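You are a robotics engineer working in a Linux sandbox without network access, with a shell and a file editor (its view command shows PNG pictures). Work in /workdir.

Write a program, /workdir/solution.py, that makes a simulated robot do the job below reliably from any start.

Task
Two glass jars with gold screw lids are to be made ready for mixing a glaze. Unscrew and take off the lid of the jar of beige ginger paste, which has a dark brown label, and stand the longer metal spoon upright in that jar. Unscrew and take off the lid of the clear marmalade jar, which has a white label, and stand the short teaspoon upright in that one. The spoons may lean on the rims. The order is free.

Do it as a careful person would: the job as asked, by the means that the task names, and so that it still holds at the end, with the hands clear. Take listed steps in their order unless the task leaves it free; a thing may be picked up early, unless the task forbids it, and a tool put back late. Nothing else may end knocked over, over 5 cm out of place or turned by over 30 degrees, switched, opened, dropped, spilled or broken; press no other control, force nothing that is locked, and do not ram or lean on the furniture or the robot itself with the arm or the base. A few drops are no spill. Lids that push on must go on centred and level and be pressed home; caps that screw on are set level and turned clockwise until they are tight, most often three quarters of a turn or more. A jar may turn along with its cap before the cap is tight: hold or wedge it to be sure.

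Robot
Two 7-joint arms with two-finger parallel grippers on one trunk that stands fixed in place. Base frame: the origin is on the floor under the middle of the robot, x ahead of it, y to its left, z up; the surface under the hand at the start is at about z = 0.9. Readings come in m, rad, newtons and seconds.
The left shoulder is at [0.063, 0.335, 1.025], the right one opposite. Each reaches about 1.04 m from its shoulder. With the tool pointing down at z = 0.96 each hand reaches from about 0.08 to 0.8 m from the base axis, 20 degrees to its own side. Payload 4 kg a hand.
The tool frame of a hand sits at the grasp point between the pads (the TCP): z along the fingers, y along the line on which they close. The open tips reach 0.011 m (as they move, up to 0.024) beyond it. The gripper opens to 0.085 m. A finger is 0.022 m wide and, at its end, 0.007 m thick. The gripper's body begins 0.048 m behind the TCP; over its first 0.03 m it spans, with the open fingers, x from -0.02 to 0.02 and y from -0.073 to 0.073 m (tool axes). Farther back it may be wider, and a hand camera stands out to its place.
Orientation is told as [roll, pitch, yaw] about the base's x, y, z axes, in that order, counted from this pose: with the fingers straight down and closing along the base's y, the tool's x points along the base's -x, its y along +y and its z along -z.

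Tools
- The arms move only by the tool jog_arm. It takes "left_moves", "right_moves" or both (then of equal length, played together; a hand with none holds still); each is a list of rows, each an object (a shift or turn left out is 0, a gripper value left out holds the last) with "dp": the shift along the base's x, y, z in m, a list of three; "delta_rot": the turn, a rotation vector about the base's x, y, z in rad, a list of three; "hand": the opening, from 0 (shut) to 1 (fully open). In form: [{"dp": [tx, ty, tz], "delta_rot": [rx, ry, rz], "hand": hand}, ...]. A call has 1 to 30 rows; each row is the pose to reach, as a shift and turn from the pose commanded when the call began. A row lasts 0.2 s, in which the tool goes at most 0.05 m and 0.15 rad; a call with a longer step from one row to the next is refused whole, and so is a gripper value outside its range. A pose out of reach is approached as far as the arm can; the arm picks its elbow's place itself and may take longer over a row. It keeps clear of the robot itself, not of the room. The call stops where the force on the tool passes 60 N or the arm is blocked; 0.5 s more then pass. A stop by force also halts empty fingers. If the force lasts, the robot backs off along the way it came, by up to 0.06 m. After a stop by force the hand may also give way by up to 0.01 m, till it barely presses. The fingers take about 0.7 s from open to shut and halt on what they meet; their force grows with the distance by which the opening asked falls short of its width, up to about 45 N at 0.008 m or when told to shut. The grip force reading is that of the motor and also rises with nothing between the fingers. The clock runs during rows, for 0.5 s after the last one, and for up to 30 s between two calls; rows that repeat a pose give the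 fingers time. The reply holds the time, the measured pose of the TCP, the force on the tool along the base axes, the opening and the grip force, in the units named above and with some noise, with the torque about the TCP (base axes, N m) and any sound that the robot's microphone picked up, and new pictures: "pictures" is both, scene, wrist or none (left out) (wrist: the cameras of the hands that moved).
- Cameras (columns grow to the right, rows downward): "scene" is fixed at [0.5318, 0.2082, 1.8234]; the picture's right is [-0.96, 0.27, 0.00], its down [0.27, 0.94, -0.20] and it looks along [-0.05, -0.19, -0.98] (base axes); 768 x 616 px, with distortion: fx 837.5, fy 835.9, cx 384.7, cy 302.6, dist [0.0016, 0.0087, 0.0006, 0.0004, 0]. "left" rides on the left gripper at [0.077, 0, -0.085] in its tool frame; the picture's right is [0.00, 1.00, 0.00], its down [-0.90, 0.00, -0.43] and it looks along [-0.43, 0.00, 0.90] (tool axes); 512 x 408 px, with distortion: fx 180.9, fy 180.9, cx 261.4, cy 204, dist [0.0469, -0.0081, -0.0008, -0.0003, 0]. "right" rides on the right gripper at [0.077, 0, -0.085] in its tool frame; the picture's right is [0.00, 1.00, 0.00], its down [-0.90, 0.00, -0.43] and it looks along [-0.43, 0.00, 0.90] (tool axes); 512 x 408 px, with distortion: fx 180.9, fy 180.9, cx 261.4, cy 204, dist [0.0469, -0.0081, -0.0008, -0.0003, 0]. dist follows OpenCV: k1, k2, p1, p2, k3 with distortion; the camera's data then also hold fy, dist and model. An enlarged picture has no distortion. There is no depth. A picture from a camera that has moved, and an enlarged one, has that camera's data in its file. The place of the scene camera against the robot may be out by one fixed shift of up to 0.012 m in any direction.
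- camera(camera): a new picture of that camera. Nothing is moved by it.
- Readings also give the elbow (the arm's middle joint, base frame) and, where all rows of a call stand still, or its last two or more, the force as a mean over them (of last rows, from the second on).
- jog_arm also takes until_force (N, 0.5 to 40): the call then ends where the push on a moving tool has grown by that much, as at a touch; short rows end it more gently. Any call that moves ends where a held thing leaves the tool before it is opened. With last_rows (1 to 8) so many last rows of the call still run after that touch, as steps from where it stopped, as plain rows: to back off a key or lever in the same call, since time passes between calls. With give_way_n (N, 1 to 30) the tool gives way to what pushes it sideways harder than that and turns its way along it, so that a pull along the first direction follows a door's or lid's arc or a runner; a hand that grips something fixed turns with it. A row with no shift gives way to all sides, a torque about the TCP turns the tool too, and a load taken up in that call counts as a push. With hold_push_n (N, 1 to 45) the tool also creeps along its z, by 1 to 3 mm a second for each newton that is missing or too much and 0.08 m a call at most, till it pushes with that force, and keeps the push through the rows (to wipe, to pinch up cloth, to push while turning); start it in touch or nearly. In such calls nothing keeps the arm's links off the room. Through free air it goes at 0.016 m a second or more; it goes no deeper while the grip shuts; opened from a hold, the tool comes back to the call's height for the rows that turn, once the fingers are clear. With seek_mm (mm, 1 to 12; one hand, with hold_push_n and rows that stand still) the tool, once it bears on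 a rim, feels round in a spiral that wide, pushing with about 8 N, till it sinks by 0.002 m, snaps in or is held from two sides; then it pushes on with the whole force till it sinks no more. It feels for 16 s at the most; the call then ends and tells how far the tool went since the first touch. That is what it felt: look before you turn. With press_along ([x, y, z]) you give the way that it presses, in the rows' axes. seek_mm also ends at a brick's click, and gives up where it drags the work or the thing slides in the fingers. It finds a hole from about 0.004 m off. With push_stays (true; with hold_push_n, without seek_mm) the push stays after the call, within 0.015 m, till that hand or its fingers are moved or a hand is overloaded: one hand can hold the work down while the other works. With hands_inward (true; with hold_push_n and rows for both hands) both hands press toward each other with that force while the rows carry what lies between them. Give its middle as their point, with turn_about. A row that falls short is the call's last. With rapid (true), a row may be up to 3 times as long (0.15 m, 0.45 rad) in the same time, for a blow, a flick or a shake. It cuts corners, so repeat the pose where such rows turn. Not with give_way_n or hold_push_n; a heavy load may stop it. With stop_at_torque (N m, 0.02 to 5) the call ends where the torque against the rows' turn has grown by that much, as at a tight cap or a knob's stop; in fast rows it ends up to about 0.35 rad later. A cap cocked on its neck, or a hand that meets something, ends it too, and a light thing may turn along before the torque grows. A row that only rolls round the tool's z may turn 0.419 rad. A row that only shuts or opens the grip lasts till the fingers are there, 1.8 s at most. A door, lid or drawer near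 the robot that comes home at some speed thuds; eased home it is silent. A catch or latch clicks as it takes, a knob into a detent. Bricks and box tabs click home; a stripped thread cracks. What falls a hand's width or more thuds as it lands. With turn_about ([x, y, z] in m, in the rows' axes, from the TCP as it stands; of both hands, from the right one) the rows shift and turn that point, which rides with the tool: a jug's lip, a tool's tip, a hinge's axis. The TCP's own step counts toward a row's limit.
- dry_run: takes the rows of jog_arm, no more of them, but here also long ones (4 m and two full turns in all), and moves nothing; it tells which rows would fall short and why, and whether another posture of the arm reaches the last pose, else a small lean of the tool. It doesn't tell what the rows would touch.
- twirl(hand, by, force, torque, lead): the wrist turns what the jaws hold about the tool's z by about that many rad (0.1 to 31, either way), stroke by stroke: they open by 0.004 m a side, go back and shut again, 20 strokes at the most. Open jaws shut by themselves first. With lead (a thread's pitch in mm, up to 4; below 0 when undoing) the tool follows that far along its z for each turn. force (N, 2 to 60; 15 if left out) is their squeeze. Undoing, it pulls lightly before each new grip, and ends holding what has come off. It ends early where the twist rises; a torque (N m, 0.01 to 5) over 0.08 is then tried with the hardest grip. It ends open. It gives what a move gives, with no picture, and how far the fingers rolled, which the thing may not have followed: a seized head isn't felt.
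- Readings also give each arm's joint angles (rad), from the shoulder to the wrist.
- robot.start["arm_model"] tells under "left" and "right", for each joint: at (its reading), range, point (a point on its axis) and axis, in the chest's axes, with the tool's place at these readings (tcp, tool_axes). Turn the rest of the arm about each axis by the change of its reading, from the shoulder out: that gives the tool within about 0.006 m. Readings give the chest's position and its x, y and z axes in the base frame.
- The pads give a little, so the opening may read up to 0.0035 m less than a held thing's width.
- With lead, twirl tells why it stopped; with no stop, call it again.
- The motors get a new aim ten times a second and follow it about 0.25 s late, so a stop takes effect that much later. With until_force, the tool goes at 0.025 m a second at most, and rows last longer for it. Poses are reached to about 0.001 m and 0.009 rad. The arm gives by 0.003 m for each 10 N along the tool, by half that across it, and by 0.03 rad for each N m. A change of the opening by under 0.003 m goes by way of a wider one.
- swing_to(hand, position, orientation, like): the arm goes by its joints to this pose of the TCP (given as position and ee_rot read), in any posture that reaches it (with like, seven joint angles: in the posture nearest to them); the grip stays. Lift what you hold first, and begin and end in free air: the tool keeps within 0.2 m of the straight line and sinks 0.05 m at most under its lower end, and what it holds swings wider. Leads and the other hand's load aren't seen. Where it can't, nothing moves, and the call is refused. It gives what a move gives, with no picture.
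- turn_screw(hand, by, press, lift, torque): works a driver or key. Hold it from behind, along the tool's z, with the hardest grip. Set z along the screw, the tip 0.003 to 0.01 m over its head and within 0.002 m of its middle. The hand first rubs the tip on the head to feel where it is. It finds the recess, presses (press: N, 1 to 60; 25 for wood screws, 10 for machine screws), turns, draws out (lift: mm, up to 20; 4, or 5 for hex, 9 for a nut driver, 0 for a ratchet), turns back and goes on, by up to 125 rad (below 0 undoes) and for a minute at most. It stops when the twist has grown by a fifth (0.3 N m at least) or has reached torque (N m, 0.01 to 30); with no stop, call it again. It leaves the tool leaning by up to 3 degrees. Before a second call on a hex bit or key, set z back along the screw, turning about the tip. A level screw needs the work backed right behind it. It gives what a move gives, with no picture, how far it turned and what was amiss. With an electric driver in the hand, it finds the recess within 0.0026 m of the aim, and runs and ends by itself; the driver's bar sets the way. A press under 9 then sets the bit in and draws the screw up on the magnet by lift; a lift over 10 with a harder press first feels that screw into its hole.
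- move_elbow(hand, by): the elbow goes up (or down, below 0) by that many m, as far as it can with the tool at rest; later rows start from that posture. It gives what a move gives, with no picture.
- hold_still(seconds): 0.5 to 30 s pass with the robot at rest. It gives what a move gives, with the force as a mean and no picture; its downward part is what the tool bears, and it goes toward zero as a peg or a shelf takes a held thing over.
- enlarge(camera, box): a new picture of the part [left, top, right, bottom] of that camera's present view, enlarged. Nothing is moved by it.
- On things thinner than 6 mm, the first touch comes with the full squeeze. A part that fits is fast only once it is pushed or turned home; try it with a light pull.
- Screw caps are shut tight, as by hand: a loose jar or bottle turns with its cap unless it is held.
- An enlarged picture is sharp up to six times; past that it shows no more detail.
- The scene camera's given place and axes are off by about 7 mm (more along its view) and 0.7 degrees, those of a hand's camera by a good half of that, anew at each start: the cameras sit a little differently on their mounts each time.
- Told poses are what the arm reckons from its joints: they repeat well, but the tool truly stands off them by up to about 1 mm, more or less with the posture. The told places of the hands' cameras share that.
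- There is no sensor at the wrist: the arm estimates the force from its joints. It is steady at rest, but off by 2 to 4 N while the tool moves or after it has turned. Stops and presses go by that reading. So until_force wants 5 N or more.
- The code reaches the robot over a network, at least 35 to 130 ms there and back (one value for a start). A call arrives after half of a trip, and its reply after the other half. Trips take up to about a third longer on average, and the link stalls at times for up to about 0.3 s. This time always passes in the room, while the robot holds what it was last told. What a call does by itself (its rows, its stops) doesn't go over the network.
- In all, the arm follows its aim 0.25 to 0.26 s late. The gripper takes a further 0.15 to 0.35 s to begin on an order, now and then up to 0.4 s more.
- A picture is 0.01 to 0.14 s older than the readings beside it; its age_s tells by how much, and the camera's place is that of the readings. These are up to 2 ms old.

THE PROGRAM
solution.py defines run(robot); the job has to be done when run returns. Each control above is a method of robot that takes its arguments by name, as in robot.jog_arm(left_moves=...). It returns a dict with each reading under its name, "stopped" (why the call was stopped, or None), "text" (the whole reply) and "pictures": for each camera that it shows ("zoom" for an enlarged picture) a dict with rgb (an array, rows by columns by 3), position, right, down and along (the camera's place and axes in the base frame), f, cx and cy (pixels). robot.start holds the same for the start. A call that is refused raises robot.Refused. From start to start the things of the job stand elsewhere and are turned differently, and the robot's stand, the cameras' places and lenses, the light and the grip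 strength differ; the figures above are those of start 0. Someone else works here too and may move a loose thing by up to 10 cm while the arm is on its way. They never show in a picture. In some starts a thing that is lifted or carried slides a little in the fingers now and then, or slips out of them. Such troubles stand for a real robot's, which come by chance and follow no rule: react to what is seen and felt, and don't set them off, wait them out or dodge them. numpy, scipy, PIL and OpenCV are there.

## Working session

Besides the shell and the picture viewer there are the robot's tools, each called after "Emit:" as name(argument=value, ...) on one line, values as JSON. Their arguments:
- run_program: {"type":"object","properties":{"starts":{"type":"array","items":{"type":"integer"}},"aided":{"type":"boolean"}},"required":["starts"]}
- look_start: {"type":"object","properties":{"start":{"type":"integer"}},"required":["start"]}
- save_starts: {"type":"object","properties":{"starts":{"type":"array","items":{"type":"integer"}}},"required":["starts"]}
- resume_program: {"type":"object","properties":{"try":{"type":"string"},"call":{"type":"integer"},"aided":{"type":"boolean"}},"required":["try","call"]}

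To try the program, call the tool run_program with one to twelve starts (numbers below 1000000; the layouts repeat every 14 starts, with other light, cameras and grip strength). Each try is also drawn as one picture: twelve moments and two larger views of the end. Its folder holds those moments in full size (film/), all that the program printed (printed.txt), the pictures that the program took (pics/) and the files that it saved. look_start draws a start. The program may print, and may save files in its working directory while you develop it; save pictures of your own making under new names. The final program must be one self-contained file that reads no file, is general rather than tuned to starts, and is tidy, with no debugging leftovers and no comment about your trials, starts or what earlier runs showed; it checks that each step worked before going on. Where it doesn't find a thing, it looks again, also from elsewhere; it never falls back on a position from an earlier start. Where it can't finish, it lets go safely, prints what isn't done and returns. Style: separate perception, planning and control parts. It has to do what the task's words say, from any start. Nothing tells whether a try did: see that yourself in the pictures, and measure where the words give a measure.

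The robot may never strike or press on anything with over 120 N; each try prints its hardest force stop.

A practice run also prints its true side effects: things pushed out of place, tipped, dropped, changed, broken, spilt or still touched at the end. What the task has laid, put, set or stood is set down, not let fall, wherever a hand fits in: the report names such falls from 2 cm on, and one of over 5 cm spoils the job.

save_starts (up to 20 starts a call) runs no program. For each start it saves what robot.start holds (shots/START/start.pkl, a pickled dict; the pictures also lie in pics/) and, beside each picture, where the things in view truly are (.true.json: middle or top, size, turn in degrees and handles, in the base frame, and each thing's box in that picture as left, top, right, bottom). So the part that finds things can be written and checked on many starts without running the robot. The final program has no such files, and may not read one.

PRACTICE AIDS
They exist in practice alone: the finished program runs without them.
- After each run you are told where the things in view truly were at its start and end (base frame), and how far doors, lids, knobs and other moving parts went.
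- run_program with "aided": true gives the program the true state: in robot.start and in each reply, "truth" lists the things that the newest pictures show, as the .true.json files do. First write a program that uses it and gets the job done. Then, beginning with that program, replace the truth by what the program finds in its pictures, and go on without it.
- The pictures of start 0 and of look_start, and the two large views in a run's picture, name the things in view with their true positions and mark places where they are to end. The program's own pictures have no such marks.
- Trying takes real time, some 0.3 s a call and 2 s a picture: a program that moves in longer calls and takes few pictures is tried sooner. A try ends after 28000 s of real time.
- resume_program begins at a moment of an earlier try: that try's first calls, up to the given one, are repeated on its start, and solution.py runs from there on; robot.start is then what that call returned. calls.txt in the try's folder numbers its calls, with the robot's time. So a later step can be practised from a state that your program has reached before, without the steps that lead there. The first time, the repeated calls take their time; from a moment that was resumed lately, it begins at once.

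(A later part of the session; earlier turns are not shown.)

```bash
cd /workdir && cat dev/src/00_head.py dev/src/05_things.py dev/src/10_perception.py
```

```text
"""Unscrew the lids of two jars and stand a spoon in each.

Parts: facts and geometry, perception, planning, control, and the job itself.
Lengths are in metres, angles in radians, poses are 4 x 4 matrices in the base frame.
"""
import itertools
from contextlib import contextmanager, suppress
from dataclasses import dataclass, replace

import cv2
import numpy as np
from scipy import ndimage
from scipy.spatial import ConvexHull, cKDTree
from scipy.spatial.distance import cdist
from scipy.spatial.transform import Rotation

# ======================================================================================
# Facts and geometry
# ======================================================================================

COUNTER = 0.9                       # height of the work surface
UP = np.array([0.0, 0.0, 1.0])
TOOL_DOWN = np.diag([-1.0, 1.0, -1.0])   # tool axes at roll = pitch = yaw = 0
WIDE = 0.085                        # full opening of a gripper
PAD_HALF_WIDTH = 0.011
PALM = (0.048, 0.02)                # how far its face lies behind the TCP, and its half width
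CAMERA = np.array([0.077, 0.0, -0.085])  # place of a hand's camera in the tool frame
SIDES = ("left", "right")
OTHER = {"left": "right", "right": "left"}


class Setback(Exception):
    """A step did not work out; it may be tried again after a new look."""


def heading(angle):
    """Level unit vector at this angle from the base's x."""
    return np.array([np.cos(angle), np.sin(angle), 0.0])


def bearing(direction):
    return np.arctan2(direction[1], direction[0])


def mirrored(side, point):
    """A point given for the left arm, for the arm on this side."""
    return np.array(point) * (1, 1 if side == "left" else -1, 1)


def at_height(place, z):
    return np.array([place[0], place[1], z])


def make_pose(position, fingers, camera_side):
    """Tool pose whose z is along `fingers` and whose x leans to `camera_side`."""
    z = fingers / np.linalg.norm(fingers)
    x = camera_side - z * (camera_side @ z)
    x = x / np.linalg.norm(x)
    pose = np.eye(4)
    pose[:3] = np.column_stack([x, np.cross(z, x), z, position])
    return pose


def leaning_pose(position, toward, tilt, camera_above=True):
    """Tool pose with the wrist leaning by `tilt` from the vertical to the heading `toward`."""
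    out = heading(toward)
    upper_side = UP * np.sin(tilt) - out * np.cos(tilt)
    return make_pose(position, -UP * np.cos(tilt) - out * np.sin(tilt),
                     upper_side if camera_above else -upper_side)


def shifted(pose, shift):
    moved = pose.copy()
    moved[:3, 3] += shift
    return moved


def backed(pose, distance):
    """The pose drawn back along its own fingers."""
    return shifted(pose, -distance * pose[:3, 2])


def turned(pose, rotation_vector, centre):
    turn = np.eye(4)
    turn[:3, :3] = Rotation.from_rotvec(rotation_vector).as_matrix()
    turn[:3, 3] = centre - turn[:3, :3] @ centre
    return turn @ pose


def transform(pose, points):
    """Points (n, 3) of a frame, in the base frame, for one pose or a stack of them."""
    return points @ np.swapaxes(pose[..., :3, :3], -1, -2) + pose[..., None, :3, 3]


def tip_reach(opening):
    """How far the fingertips stand out beyond the TCP; the fingers swing on links."""
    return np.sqrt(0.0572 ** 2 - (opening / 2 - 0.0052) ** 2) - 0.033


def tip_depth(axes, opening):
    """How far the lowest corner of the fingertips lies under the TCP of a tool with these axes."""
    x, y, z = axes[2, :3]
    return PAD_HALF_WIDTH * abs(x) + (opening / 2 + 0.007) * abs(y) - tip_reach(opening) * z


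def finger_balls(opening):
    """Balls (x, y, z, radius; tool frame) that cover the fingers and the palm."""
    tip, pad = tip_reach(opening), opening / 2
    one = [(pad + 0.004, tip - 0.009, 0.011), (pad + 0.006, tip - 0.027, 0.012),
           (pad + 0.014, tip - 0.052, 0.017), (0.6 * pad + 0.004, -0.052, 0.017),
           (0.5 * pad + 0.036, -0.062, 0.017), (0.2 * pad + 0.046, -0.085, 0.017),
           (0.017, -0.076, 0.027)]
    return np.array([(0.0, sign * y, z, r) for y, z, r in one for sign in (-1, 1)])


WRIST_BALLS = np.array(
    [(0, 0, z, 0.041) for z in (-0.125, -0.155, -0.185, -0.215)] + [(0, 0, -0.25, 0.048)]
    + [(-0.037, y, z, 0.018) for y in (-0.009, 0.009) for z in (-0.096, -0.113)]    # cable box
    + [(0.081, 0, -0.1, 0.021), (0.055, 0, -0.116, 0.012)]                          # camera
    + [(x, y, -0.151, 0.019) for x in (0.04, 0.06) for y in (-0.032, 0, 0.032)])    # sensor bar


def hand_balls(opening):
    return np.vstack([finger_balls(opening), WRIST_BALLS])


# Along a spoon from the bowl's tip, in thousandths of its length:
# distance, half width, and height of the edge while it lies with the bowl up.
SPOON_SHAPE = np.array([
    (0, 0, 82), (0, 18, 82), (16, 42, 82), (42, 66, 82), (85, 90, 83), (132, 100, 84),
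    (175, 103, 85), (222, 95, 86), (265, 74, 87), (296, 48, 88), (318, 24, 90), (345, 16, 92),
    (423, 16, 87), (530, 21, 66), (635, 26, 42), (740, 29, 21), (820, 31, 11), (925, 32, 8),
    (968, 32, 12), (990, 23, 14), (1000, 0, 15)]) / 1000


@dataclass
class Spoon:
    """As it lies, its frame has the origin on the counter under the bowl's tip, x toward the handle and z up."""
    name: str
    length: float
    pose: np.ndarray = None
    bowl_down: bool = False
    standing: bool = False

    @property
    def edge(self):
        """Points along one of its edges, from the bowl's tip on."""
        along, half_width, height = SPOON_SHAPE.T
        if self.bowl_down:
            height = 0.084 + 0.04 * along - height
        return np.column_stack([along, half_width, height]) * self.length

    @property
    def neck(self):
        """Point of the middle line that stands high enough to be gripped and leaves the handle's end free."""
        return self.point(0.56 if self.bowl_down else 0.47)

    def point(self, share):
        """Point of the middle line at this share of the length from the tip."""
        along, _, height = self.edge.T
        return np.array([share * self.length, 0.0, np.interp(share * self.length, along, height)])

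    def outline(self, step=0.004):
        return segments(np.vstack([self.edge, self.edge[::-1] * [1, -1, 1]]), step=step)

    def balls(self):
        shares = np.linspace(0.08, 0.98, 13)
        widths = np.interp(shares * self.length, *self.edge.T[:2])
        return np.array([[*self.point(share), width + 0.001] for share, width in zip(shares, widths)])


@dataclass
class Jar:
    """Heights are counted from the counter."""
    name: str
    radius: float
    label: tuple                # heights of two plain edges of its label
    open_ring: tuple            # radius and height of the plainest ring that shows when it is open
    filled: bool
    rim: float
    rim_radius: float
    lid_radius: float
    lid_bottom: float
    lid_top: float
    lead: float                 # rise of the lid per radian
    spoon: Spoon
    place: np.ndarray = None
    home: np.ndarray = None     # where it belongs, while it stands elsewhere to be opened
    closed: bool = True
    lid_place: np.ndarray = None

    @property
    def top(self):
        return COUNTER + (self.lid_top if self.closed else self.rim)

    def undone(self):
        """What is still to be done with this jar."""
        steps = [(self.closed, f"the lid of the {self.name} is not off"),
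                 (self.home is not None, f"the {self.name} is not back in its place"),
                 (not self.spoon.standing, f"the {self.spoon.name} does not stand in the {self.name}")]
        return [text for is_open, text in steps if is_open]

    def lid_balls(self):
        return np.array([[*(self.lid_radius - 0.01) * heading(angle) + 0.009 * UP, 0.012]
                         for angle in np.arange(8) * np.pi / 4])

    def top_ring(self, closed):
        return (self.lid_radius - 0.0013, self.lid_top - 0.001) if closed else self.open_ring

    def outline(self, closed, eye):
        """Its top and its label as seen from `eye`, which is counted from its place."""
        lines = [ring(*self.top_ring(closed))]
        front, half = bearing(eye), np.arccos(min(self.radius / np.hypot(*eye[:2]), 1))
        if half > 0.9:
            lines += [ring(self.radius, z, front, 0.8 * half) for z in self.label]
            lines += [ring(self.lid_radius, self.lid_bottom + 0.0015, front, 0.8 * half)] if closed else []
            lines += [[(self.radius - 0.0005) * heading(front + side) + z * UP for z in self.label]
                      for side in (-half, half)]
        return segments(*lines)


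@dataclass
class Load:
    """A thing in a hand. The origin of its own frame is on the counter while it rests there."""
    name: str
    pose: np.ndarray        # in the tool frame
    own_balls: np.ndarray   # in its own frame
    tip_up: float = 0.0     # the slope at which the hand can bring it down to the counter

    def balls(self):
        return np.column_stack([transform(self.pose, self.own_balls[:, :3]), self.own_balls[:, 3]])


def jars_of_the_job():
    return [Jar("marmalade jar", radius=0.036, label=(0.0085, 0.063), open_ring=(0.026, 0.102), filled=False,
                rim=0.103, rim_radius=0.028, lid_radius=0.0305, lid_bottom=0.092, lid_top=0.106,
                lead=0.0008, spoon=Spoon("teaspoon", 0.14)),
            Jar("ginger paste jar", radius=0.0375, label=(0.0165, 0.0595), open_ring=(0.0343, 0.103), filled=True,
                rim=0.125, rim_radius=0.032, lid_radius=0.0345, lid_bottom=0.117, lid_top=0.128,
                lead=0.0015, spoon=Spoon("long spoon", 0.189))]


# ======================================================================================
# Perception
# ======================================================================================

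class View:
    """A picture without distortion, with the place that it was taken from.

    `balls` (centres, radii) cover the robot; what lies behind them counts as not seen."""

    def __init__(self, picture, origin, balls=None):
        self.origin = origin
        self.axes = np.array([picture["right"], picture["down"], picture["along"]])
        self.focal = picture["f"]
        self.lens = np.array([[self.focal, 0, picture["cx"]],
                              [0, picture.get("fy", self.focal), picture["cy"]], [0, 0, 1]])
        self.rgb = np.ascontiguousarray(picture["rgb"])
        filled = np.ones(self.rgb.shape[:2], np.uint8)
        if "dist" in picture:
            self.rgb, filled = (cv2.undistort(image, self.lens, np.array(picture["dist"]))
                                for image in (self.rgb, filled))
        self.sight = np.full(filled.shape, np.inf, np.float32)      # depth up to the robot
        if balls is not None:
            self._hide(*balls)
        self.sight[~ndimage.binary_erosion(filled, iterations=4)] = 0
        self._edges = {}

    def _hide(self, centres, radii):
        rows, columns = np.mgrid[1:self.sight.shape[0]:3, 1:self.sight.shape[1]:3]
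        rays = self.rays(columns, rows)
        lengths = np.linalg.norm(rays, axis=-1)
        centres = centres - self.origin
        along = rays @ centres.T / lengths[..., None]
        hit = ((centres ** 2).sum(1) - along ** 2 < radii ** 2) & (along > radii)
        depth = np.where(hit, along, np.inf).min(-1) / lengths
        self.sight = cv2.resize(depth.astype(np.float32), self.sight.shape[::-1],
                                interpolation=cv2.INTER_NEAREST)

    def rays(self, columns, rows):
        """Directions through pixels, one unit of depth long."""
        pixels = np.stack([columns, rows, np.ones_like(rows)], -1)
        return pixels @ (np.linalg.inv(self.lens).T @ self.axes)

    def project(self, points):
        """Pixels (column + i row) and depths of points."""
        scaled = (points - self.origin) @ (self.lens @ self.axes).T
        depth = np.maximum(scaled[..., 2], 1e-3)
        return (scaled[..., 0] + 1j * scaled[..., 1]) / depth, depth

    def sees(self, pixels, depth):
        return (depth > 0.02) & (depth < sample(self.sight, pixels, cv2.INTER_NEAREST))

    def edges(self, blur):
        """The picture's edge field, spread over about `blur` pixels."""
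        level = int(np.clip(np.round(2 * np.log2(blur)), 0, 8))
        if None not in self._edges:
            self._edges[None] = edge_field(self.rgb, self.sight > 0.3)
        if level not in self._edges:
            self._edges[level] = spread(self._edges[None], 2 ** (level / 2))
        return self._edges[level]


def sample(image, pixels, interpolation=cv2.INTER_LINEAR):
    """Values of an image at pixels (column + i row); zero outside it."""
    flat = pixels.reshape(len(pixels), -1).astype(np.complex64)
    values = cv2.remap(image, flat.real.copy(), flat.imag.copy(), interpolation)
    return values.reshape(pixels.shape + image.shape[2:])


def edge_field(rgb, seen):
    """Thin edges, each as a vector at twice the edge's angle; faint ones are shorter."""
    smooth = cv2.GaussianBlur(rgb.astype(np.float32), (0, 0), 0.8)
    slopes = cv2.Sobel(smooth, -1, 1, 0) + 1j * cv2.Sobel(smooth, -1, 0, 1)
    slope = np.take_along_axis(slopes, np.abs(slopes).argmax(2)[..., None], 2)[..., 0]
    grain = np.median(np.abs(slope[seen])) + 2.0
    thin = cv2.Canny(slope.real.astype(np.int16), slope.imag.astype(np.int16),
                     1.5 * grain, 2.5 * grain, L2gradient=True) > 0
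    field = -slope ** 2 / (np.abs(slope) ** 2 + (2.5 * grain) ** 2) * thin
    return np.dstack([field.real, field.imag]).astype(np.float32)


def spread(field, blur):
    """Widen the edges of a field; a full edge keeps about the length 1."""
    wide = cv2.GaussianBlur(field, (0, 0), blur) * np.float32(2.5 * blur)
    return wide / np.maximum(1, np.linalg.norm(wide, axis=2, keepdims=True) ** 0.7)


def agreement(edges, directions):
    """1 where an edge runs along the direction (complex), -1 where it runs across."""
    doubled = directions ** 2 / (np.abs(directions) ** 2 + 1e-12)
    return edges[..., 0] * doubled.real + edges[..., 1] * doubled.imag


def match(views, outlines_at, rows, tolerance):
    """How well the outline of each row of parameters lies on edges: about 0 to 1.

    `outlines_at` turns the rows and the place of a camera into outlines (n, segments, 2 ends, 3)."""
    total, count = np.zeros((2, len(rows)))
    for view in views:
        ends, depths = view.project(outlines_at(rows, view.origin))
        pixels = ends.mean(-1)
        seen = view.sees(pixels, depths[..., 0])
        edges = sample(view.edges(tolerance * view.focal / np.median(depths[0])), pixels)
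        total += (agreement(edges, ends[..., 1] - ends[..., 0]) * seen).sum(1)
        count += seen.sum(1)
    return total / np.maximum(count, max(0.5 * seen.shape[1], 0.8 * count.max()))


def fit(views, outlines_at, spans, count):
    """Search round zero, coarse to fine, for the parameters that match best; give them and their match.

    The first parameter is a length. The first grid has `count` values of each, within +- its span."""
    best, steps = np.zeros(len(spans)), 2 * np.array(spans) / (count - 1)
    while steps[0] > 0.0001:
        grid = np.array(list(itertools.product(np.arange(count) - (count - 1) / 2, repeat=len(spans))))
        trials = best + grid * steps
        best = trials[match(views, outlines_at, trials, steps[0]).argmax()]
        steps, count = 0.55 * steps, 7
    return best, float(match(views, outlines_at, best[None], 0.0008)[0])


def segments(*lines, step=0.004):
    """Short segments (n, 2, 3) that run along polylines."""
    pieces = []
    for line in lines:
        run = np.append(0, np.cumsum(np.linalg.norm(np.diff(line, axis=0), axis=1)))
        marks = np.linspace(0, run[-1], max(int(run[-1] / step), 1) + 1)
        points = np.column_stack([np.interp(marks, run, values) for values in np.transpose(line)])
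        pieces.append(np.stack([points[:-1], points[1:]], 1))
    return np.concatenate(pieces)


def ring(radius, z, middle=0.0, half_angle=np.pi):
    angles = middle + np.linspace(-half_angle, half_angle, 49)
    return np.column_stack([radius * np.cos(angles), radius * np.sin(angles), np.full(49, z)])


def find_mount_error(pictures, tool, gap):
    """True less told place of a hand's camera (tool frame), from where it sees its own pads.

    The pictures share the opening; the last one was taken at the pose `tool`."""
    steady = np.percentile([picture["rgb"] for picture in pictures], 70, axis=0).astype(np.uint8)
    view = View({**pictures[-1], "rgb": steady}, pictures[-1]["position"])
    brightness = np.log(cv2.GaussianBlur(steady.astype(np.float32).sum(2), (0, 0), 0.6) + 30)
    brightness = cv2.undistort(brightness, view.lens, np.array(pictures[-1]["dist"]))
    x, y, tip = PAD_HALF_WIDTH, gap / 2, tip_reach(gap)
    pad = segments([(x, y + 0.0013, tip - 0.034), (x, y + 0.0013, tip - 0.003)],
                   [(x, y + 0.006, tip - 0.002), (x, y + 0.002, tip - 0.002)],
                   [(x - 0.003, y, tip), (0.003 - x, y, tip)],
                   [(-x, y, tip - 0.004), (-x, y, tip - 0.034)], step=0.001)
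    pads = np.concatenate([pad, pad[:, ::-1] * [1, -1, 1]])

    def contrast(errors, reach):
        points = (pads - errors[:, None, None]).reshape(len(errors), -1, 3)
        ends = view.project(transform(tool, points))[0].reshape(len(errors), -1, 2)
        outward = 1j * reach * np.exp(1j * np.angle(ends[..., 1] - ends[..., 0]))
        middles = ends.mean(-1)
        rise = sample(brightness, middles + outward) - sample(brightness, middles - outward)
        return rise.mean(1)

    grid = np.array(list(itertools.product(np.linspace(-1, 1, 15), repeat=3)))
    error = np.zeros(3)
    for span, reach in ((0.011, 2.0), (0.003, 1.0), (0.001, 0.7)):
        trials = error + span * grid
        error = trials[contrast(trials, reach).argmax()]
    return error
```

```bash
cd /workdir && cat dev/src/11_stereo.py dev/src/12_search.py dev/src/14_scene.py dev/src/20_arm.py
```

```text
def edge_points(view, others):
    """The edges of one view in space: each at the depth where the other views look most alike."""
    def gray(of):
        return cv2.GaussianBlur(cv2.cvtColor(of.rgb, cv2.COLOR_RGB2GRAY).astype(np.float32), (0, 0), 0.6)

    def window_mean(image):
        return cv2.blur(image, (5, 5))[rows, columns]

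    outlines = cv2.Canny(cv2.GaussianBlur(view.rgb, (0, 0), 0.7), 25, 50, L2gradient=True) > 0
    rows, columns = np.nonzero(outlines & np.isinf(view.sight))
    rays, own = view.rays(columns, rows), gray(view)
    own_mean = window_mean(own)
    own_variance = window_mean(own * own) - own_mean ** 2
    nearness = np.linspace(1 / 1.1, 1 / 0.16, 110)
    total, count = np.zeros((2, len(nearness), len(rows)), np.float32)
    for other in others:
        image, projection = gray(other), other.lens @ other.axes
        for index, near in enumerate(nearness):
            plane = projection @ view.axes.T @ np.linalg.inv(view.lens)
            plane[:, 2] += projection @ (view.origin - other.origin) * near
            warped = cv2.warpPerspective(image, plane, own.shape[::-1],
                                         flags=cv2.INTER_LINEAR | cv2.WARP_INVERSE_MAP)
            mean = window_mean(warped)
            likeness = (window_mean(own * warped) - own_mean * mean) / np.sqrt(
                (own_variance + 4) * (window_mean(warped * warped) - mean ** 2 + 4))
            pixels, depth = other.project(view.origin + rays / near)
            seen = other.sees(pixels[None], depth + 1)[0]
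            total[index] += np.maximum(likeness, 0) * seen
            count[index] += seen
    scores = total / np.maximum(count, 0.7 * len(others))
    best, each = scores[1:-1].argmax(0) + 1, np.arange(len(rows))
    before, peak, after = (scores[best + step, each] for step in (-1, 0, 1))
    rival = np.where(np.abs(np.arange(len(nearness))[:, None] - best) > 4, scores, 0).max(0)
    between = np.clip(0.5 * (before - after) / np.minimum(before - 2 * peak + after, -1e-6), -1, 1)
    near = nearness[best] + between * (nearness[1] - nearness[0])
    return (view.origin + rays / near[:, None])[(peak > 0.6) & (peak - rival > 0.08)]


def point_cloud(views):
    """Edge points on which at least three of the views agree; the views face the same way."""
    clouds = []
    for view in views:
        nearest = sorted(views, key=lambda other: np.linalg.norm(other.origin - view.origin))
        clouds.append(edge_points(view, nearest[1:5]))
    trees = [cKDTree(cloud) for cloud in clouds]
    return np.vstack([cloud[sum(tree.query(cloud)[0] < 0.004 for tree in trees) >= 3]
                      for cloud in clouds])


def without_specks(cloud):
    """The points in front of the robot that have many neighbours."""
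    cloud = cloud[cloud[:, 0] > 0.2]
    return cloud[cKDTree(cloud).query(cloud, k=[15])[0][:, 0] < 0.012]


def counter_border(cloud):
    """Lines (outward normal, offset) that bound the counter."""
    level = cloud[np.abs(cloud[:, 2] - COUNTER) < 0.008, :2]
    if len(level) < 100:
        raise Setback("the counter is not to be seen")
    return ConvexHull(level).equations


def inside(border, places):
    """How far places lie within the counter's border."""
    return -(places[..., :2] @ border[:, :2].T + border[:, 2]).max(-1)


CELL = 0.002
PLAN_X, PLAN_Y = np.meshgrid(np.arange(0.2, 1.0, CELL), np.arange(-0.55, 0.55, CELL), indexing="ij")


def seen_from_above(view, z):
    """The view laid onto the level plane at height z, and where that plane is seen well."""
    pixels, depth = view.project(np.dstack([PLAN_X, PLAN_Y, np.full_like(PLAN_X, z)]))
    seen = view.sees(pixels, depth) & (depth < 3.5 * (view.origin[2] - z))
    return sample(view.rgb, pixels), cv2.erode(seen.astype(np.uint8), np.ones((5, 5))) > 0


def plan_edges(views, z):
    """Edges on the level plane at height z; those of other heights blur away between views."""
    total, count = 0.0, 0.0
    for view in views:
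        rgb, seen = seen_from_above(view, z)
        if seen.any():
            total = total + spread(edge_field(rgb, seen), 1.0) * seen[..., None]
            count = count + seen
    return (total / np.maximum(count, 3)[..., None]).astype(np.float32)


def scan(layers, outline):
    """Match of an outline with its origin at each cell of the plan; `layers` maps z to edges."""
    heights = np.array(list(layers))
    middles, runs = outline.mean(1), outline[:, 1] - outline[:, 0]
    margin = int(np.abs(middles[:, :2]).max() / CELL) + 2
    total = np.zeros(np.add(PLAN_X.shape, 2 * margin), np.float32)
    for middle, run in zip(middles, runs):
        edges = layers[heights[np.abs(heights - middle[2]).argmin()]]
        row, column = margin - np.rint(middle[:2] / CELL).astype(int)
        total[row:row + PLAN_X.shape[0], column:column + PLAN_X.shape[1]] += agreement(
            edges, np.complex64(run[1] + 1j * run[0]))
    return total[margin:-margin, margin:-margin] / len(outline)


def peaks(scores, count, apart):
    """Cells of the best local maxima."""
    rows, columns = np.nonzero(scores == ndimage.maximum_filter(scores, int(apart / CELL)))
    order = np.argsort(-scores[rows, columns])[:count]
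    return list(zip(rows[order], columns[order]))


def level_poses(rows):
    """Poses on the counter from rows of (x, y, turn)."""
    poses = np.tile(np.eye(4), (len(rows), 1, 1))
    poses[:, :3, :3] = Rotation.from_rotvec(rows[:, 2:] * UP).as_matrix()
    poses[:, :2, 3], poses[:, 2, 3] = rows[:, :2], COUNTER
    return poses


def placed(poses, outline):
    return transform(poses, outline.reshape(-1, 3)).reshape(len(poses), *outline.shape)


def yellowness(views, points):
    """Of each point, over the views that see it: near 0 for steel and glass, over 0.5 for gold."""
    values = []
    for view in views:
        pixels, depth = view.project(points[None])
        red, green, blue = sample(view.rgb, pixels)[0].astype(float).T
        value = (np.minimum(red, green) - blue) / (np.maximum(red, green) + 10)
        values.append(np.ma.array(value, mask=~view.sees(pixels, depth)[0]))
    return np.ma.median(np.ma.array(values), axis=0).filled(0.0)


def fit_jar(views, jar, place, closed, reach):
    """The jar's place near a guess, and how well it matches."""
    def outlines_at(shifts, eye):
        return jar.outline(closed, eye - place) + (place + np.pad(shifts, ((0, 0), (0, 1))))[:, None, None]

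    shift, score = fit(views, outlines_at, [reach, reach], int(reach / 0.001) + 1)
    return place + at_height(shift, 0.0), score


def jar_sightings(views, jar):
    """(likelihood, place, closed) wherever the jar may be; both ways while its lid is not accounted for."""
    sightings = []
    for closed in (True,) if jar.closed else (True, False) if jar.lid_place is None else (False,):
        radius, z = jar.top_ring(closed)
        tops = scan({z: plan_edges(views, COUNTER + z)}, segments(ring(radius, z)))
        for cell in peaks(tops, 6, 0.04):
            place, whole = fit_jar(views, jar, np.array([PLAN_X[cell], PLAN_Y[cell], COUNTER]), closed, 0.004)
            # Lids are gold and the paste is beige; through an open, empty jar the counter shows.
            is_yellow = np.median(yellowness(views, place + ring(0.7 * radius, z))) > 0.22
            right_colour = is_yellow == (closed or jar.filled)
            sightings.append((tops[cell] + whole + 0.3 * right_colour + 0.1 * closed, place, closed))
    return sightings


def find_jars(views, jars, taken):
    """The likeliest sighting of each jar, none at the place of another; the place is None if it is not seen."""
    def are_apart(choice):
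        places = taken + [place for _, place, _ in choice if place is not None]
        return all(np.linalg.norm(first - second) > 0.05 for first, second in itertools.combinations(places, 2))

    choices = itertools.product(*(jar_sightings(views, jar) + [(1.05, None, jar.closed)] for jar in jars))
    return max(filter(are_apart, choices), key=lambda choice: sum(sighting[0] for sighting in choice))


def sees_handle(cloud, scene, jar):
    """Whether edge points rise from the jar's mouth as far as the handle of its spoon should."""
    stick_out = jar.spoon.length - jar.rim
    rise = cloud[:, 2] - jar.top
    over_mouth = np.linalg.norm((cloud - jar.place)[:, :2], axis=1) < jar.rim_radius + 0.6 * rise
    is_new = scene.room(cloud[:, None], 0.0, [jar.name, jar.spoon.name]) > 0.005
    counts = np.histogram(rise[over_mouth & is_new], np.linspace(0.25, 0.85, 4) * stick_out)[0]
    return bool((counts >= 8).all())


def spoon_candidates(views, border, spoon):
    """Poses at which this spoon may lie on the counter, likeliest first."""
    on_counter = inside(border, np.dstack([PLAN_X, PLAN_Y])) > 0.018
    layers = {z: plan_edges(views, z) * on_counter[..., None] for z in COUNTER + np.array([0.003, 0.009, 0.015])}
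    turns = level_poses(np.array([(0, 0, turn) for turn in np.radians(np.arange(0, 360, 4))]))
    middle = np.array([spoon.length / 2, 0, 0])
    scores = np.array([scan(layers, outline)
                       for outline in placed(turns, spoon.outline(spoon.length / 22) - middle)])
    poses = []
    for row, column in peaks(scores.max(0), 5, 0.04):
        turn = turns[scores[:, row, column].argmax()]
        poses.append(shifted(turn, [PLAN_X[row, column], PLAN_Y[row, column], 0] - turn[:3, :3] @ middle))
    return poses


def fit_spoon(views, spoon, pose, normal, reach, swing):
    """The spoon's pose near a guess, and how well it matches.

    It may be shifted within the plane that has this normal, and turned about the normal."""
    middle = transform(pose, spoon.point(0.5)[None])[0]
    across = np.cross(normal, pose[:3, 0])
    across /= np.linalg.norm(across)
    along = np.cross(across, normal)

    def poses(rows):
        moves = np.tile(np.eye(4), (len(rows), 1, 1))
        moves[:, :3, :3] = Rotation.from_rotvec(rows[:, 2:] * normal).as_matrix()
        moves[:, :3, 3] = middle - moves[:, :3, :3] @ middle + rows[:, :1] * along + rows[:, 1:2] * across
        return moves @ pose

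    outline = spoon.outline()
    best, score = fit(views, lambda rows, _: placed(poses(rows), outline), [reach, reach, swing], 7)
    return poses(best[None])[0], score


class Scene:
    """The counter with what stands on it and hangs over it; tells how much room there is."""

    VOXEL = 0.005
    CORNER = np.array([0.15, -0.7, COUNTER])
    SHAPE = (190, 280, 84)

    def __init__(self, cloud, border, jars):
        self.border, self.jars = border, jars
        hangs = cloud[:, 2] > COUNTER + (self.SHAPE[2] - 1) * self.VOXEL
        self.cupboard = self._lower_front_edge(cloud[hangs])
        loose = np.where(inside(border, cloud) > 0.015, 0.008, 0.025)
        clutter = cloud[~hangs & (cloud[:, 2] > COUNTER + loose)]
        for x, y, radius, top in self.posts():
            halo = np.where(clutter[:, 2] < COUNTER + 0.035, 0.025, 0.01)    # stray points of the thing itself
            clutter = clutter[(np.hypot(clutter[:, 0] - x, clutter[:, 1] - y) > radius + halo)
                              | (clutter[:, 2] > top + 0.03 + radius)]
        solid = np.arange(self.SHAPE[2]) <= self._heights(clutter)[..., None]
        self.distance = (ndimage.distance_transform_edt(~solid) * self.VOXEL).astype(np.float32)

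    @staticmethod
    def _lower_front_edge(hanging):
        """(x, z) beyond and above which all is taken, with room for handles and fittings."""
        if len(hanging) < 100:
            return np.array([np.inf, np.inf])
        front = np.percentile(hanging[:, 0], 1)
        underside = np.percentile(hanging[hanging[:, 0] < front + 0.15, 2], 2)
        return np.array([front - 0.035, underside - 0.01])

    def _heights(self, points):
        """Top voxel of each column, -1 for none; groups of only a few points are left out."""
        cells = np.rint((points - self.CORNER) / self.VOXEL).astype(int)
        x, y, z = cells[((cells >= 0) & (cells < self.SHAPE)).all(1)].T
        heights = np.full(self.SHAPE[:2], -1)
        np.maximum.at(heights, (x, y), z)
        groups, count = ndimage.label(ndimage.binary_dilation(heights >= 0), np.ones((3, 3)))
        heights[np.bincount(groups[x, y], minlength=count + 1)[groups] < 120] = -1
        return ndimage.grey_closing(heights, 3)

    def posts(self, ignore=()):
        """The things of the job as upright cylinders (x, y, radius, top)."""
        posts = []
        for jar in self.jars:
            spoon = jar.spoon
            if jar.place is not None and jar.name not in ignore:
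                posts.append((*jar.place[:2], jar.radius, jar.top))
            if jar.lid_place is not None and "lid" not in ignore:
                posts.append((*jar.lid_place[:2], jar.lid_radius, COUNTER + 0.015))
            if spoon.name in ignore:
                continue
            if spoon.standing and jar.place is not None:
                posts.append((*jar.place[:2], 0.3 * spoon.length, COUNTER + spoon.length + 0.005))
            elif spoon.pose is not None:
                balls = spoon.balls()
                posts += [(*centre[:2], radius, COUNTER + 0.018)
                          for centre, radius in zip(transform(spoon.pose, balls[:, :3]), balls[:, 3])]
        return posts

    def flat_things(self):
        return ["lid"] + [jar.spoon.name for jar in self.jars if not jar.spoon.standing]

    def room(self, centres, radii, ignore=()):
        """Least distance from each set of balls (..., m) to all but the things named."""
        x, y, z = np.moveaxis(centres, -1, 0)
        cells = np.moveaxis((centres - self.CORNER) / self.VOXEL, -1, 0)
        room = ndimage.map_coordinates(self.distance, cells, order=1, mode="nearest")
        room = np.minimum(room, corner_distance(self.cupboard[0] - x, self.cupboard[1] - z))
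        if "counter" not in ignore:
            room = np.minimum(room, z - COUNTER)
        for post_x, post_y, radius, top in self.posts(ignore):
            near = z < top + 0.12
            room[near] = np.minimum(room[near], corner_distance(
                np.hypot(x[near] - post_x, y[near] - post_y) - radius, z[near] - top))
        return (room - radii).min(-1)

    def floor_room(self, places, ignore=()):
        """Radius of the free patch of counter round each place."""
        centres = places[..., None, :] * [1, 1, 0] + COUNTER * UP
        return np.minimum(self.room(centres, 0.0, (*ignore, "counter")), inside(self.border, places))


class UnseenScene:
    """Before the first look, all that is ahead of the robot and well under its hands counts as taken."""

    @staticmethod
    def room(centres, radii, ignore=()):
        return (corner_distance(0.25 - centres[..., 0], centres[..., 2] - COUNTER - 0.22) - radii).min(-1)


def corner_distance(first, second):
    """Signed distance to a solid from the signed distances to its two faces."""
    return np.hypot(np.maximum(first, 0), np.maximum(second, 0)) + np.minimum(np.maximum(first, second), 0)


# ======================================================================================
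# Planning
# ======================================================================================

class Arm:
    """Kinematics of one arm, for many postures at once."""

    ELBOW_UP = np.array([0.0, 0.5, 0.0, 1.5, 0.0, 1.1, 0.0])
    LIMIT_MARGIN = 0.12

    def __init__(self, start, side):
        model = start["arm_model"][side]
        chest = np.eye(4)
        chest[:3] = np.column_stack([*start["chest axes"], start["chest position"]])
        self.zero = np.array(model["at"])
        self.low, self.high = np.array(model["range"]).T
        self.points = transform(chest, np.array(model["point"]))
        self.axes = np.array(model["axis"]) @ chest[:3, :3].T
        self.axes /= np.linalg.norm(self.axes, axis=1, keepdims=True)
        x, _, z = np.array(model["tool_axes"])
        self.tool = chest @ make_pose(model["tcp"], z, x)
        self.shoulder = self.points[1]

    def forward(self, joints):
        """Tool poses, and a point on and the direction of each joint's axis."""
        frame = np.tile(np.eye(4), (len(joints), 1, 1))
        points, axes = [], []
        for point, axis, angle in zip(self.points, self.axes, (joints - self.zero).T):
            points.append(frame[:, :3, :3] @ point + frame[:, :3, 3])
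            axes.append(frame[:, :3, :3] @ axis)
            skew = np.cross(np.eye(3), axis)
            step = np.tile(np.eye(4), (len(joints), 1, 1))
            step[:, :3, :3] += (np.sin(angle)[:, None, None] * skew
                                + (1 - np.cos(angle))[:, None, None] * (skew @ skew))
            step[:, :3, 3] = point - step[:, :3, :3] @ point
            frame = frame @ step
        return frame @ self.tool, np.stack(points, 1), np.stack(axes, 1)

    def _converge(self, poses, joints, rounds, elbow_pull):
        for done in range(rounds):
            tool, points, axes = self.forward(joints)
            turn = Rotation.from_matrix(poses[:, :3, :3] @ np.swapaxes(tool[:, :3, :3], 1, 2))
            error = np.hstack([poses[:, :3, 3] - tool[:, :3, 3], 0.3 * turn.as_rotvec()])
            jacobian = np.concatenate([np.cross(axes, tool[:, None, :3, 3] - points), 0.3 * axes], 2)
            inverse = jacobian @ np.linalg.inv(np.swapaxes(jacobian, 1, 2) @ jacobian + 4e-4 * np.eye(6))
            pull = np.zeros_like(joints)
            pull[:, 2] = -elbow_pull * joints[:, 2] * (done < rounds - 6)
            miss = error - np.einsum("nji,nj->ni", jacobian, pull)
            step = pull + np.einsum("nji,ni->nj", inverse, miss)
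            joints = joints + step / np.maximum(1, np.abs(step).max(1, keepdims=True) / 0.35)
            joints[:, :6] = np.clip(joints[:, :6], self.low[:6], self.high[:6])
        return joints, np.linalg.norm(error, axis=1) < 0.002

    def solve(self, paths, seed=None):
        """Postures (n, k, 7) that follow n paths of k poses, and which paths can be followed.

        Without a seed posture, each path is begun with the elbow up."""
        joints = np.tile(self.ELBOW_UP if seed is None else seed, (len(paths), 1))
        joints, able = self._converge(paths[:, 0], joints, 30, 0.3 if seed is None else 0.0)
        if seed is None:
            joints[:, 6] = (joints[:, 6] + np.pi) % (2 * np.pi) - np.pi
        postures = [joints]
        for index in range(1, paths.shape[1]):
            joints, reached = self._converge(paths[:, index], joints, 10, 0.0)
            able &= reached
            postures.append(joints)
        postures = np.stack(postures, 1)
        return postures, able & (self.slack(postures) > self.LIMIT_MARGIN)

    def slack(self, postures):
        """Least distance from a joint limit or a stretched elbow along each path."""
        room = np.minimum(postures - self.low, self.high - postures)
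        room[..., 3] = np.minimum(room[..., 3], postures[..., 3] - 0.25)
        return room.min((-1, -2))

    def balls(self, joints, tool_balls):
        """Centres (n, m, 3) and radii (m) of balls that cover the arm and what is on its tool."""
        tool, points, axes = self.forward(joints)
        shoulder, elbow, wrist = points[:, 1], points[:, 3], points[:, 5]
        links = [shoulder + (elbow - shoulder) * share for share in (0.4, 0.6, 0.8)]
        links += [elbow + (wrist - elbow) * share for share in (0.0, 0.2, 0.4, 0.6, 0.8)]
        links += [wrist + axes[:, 5] * side for side in (-0.03, 0.03)]
        radii = [0.06] * 3 + [0.08, 0.065, 0.055, 0.055, 0.06] + [0.05] * 2
        return (np.concatenate([transform(tool, tool_balls[:, :3]), np.stack(links, 1)], 1),
                np.concatenate([tool_balls[:, 3], radii]))
```

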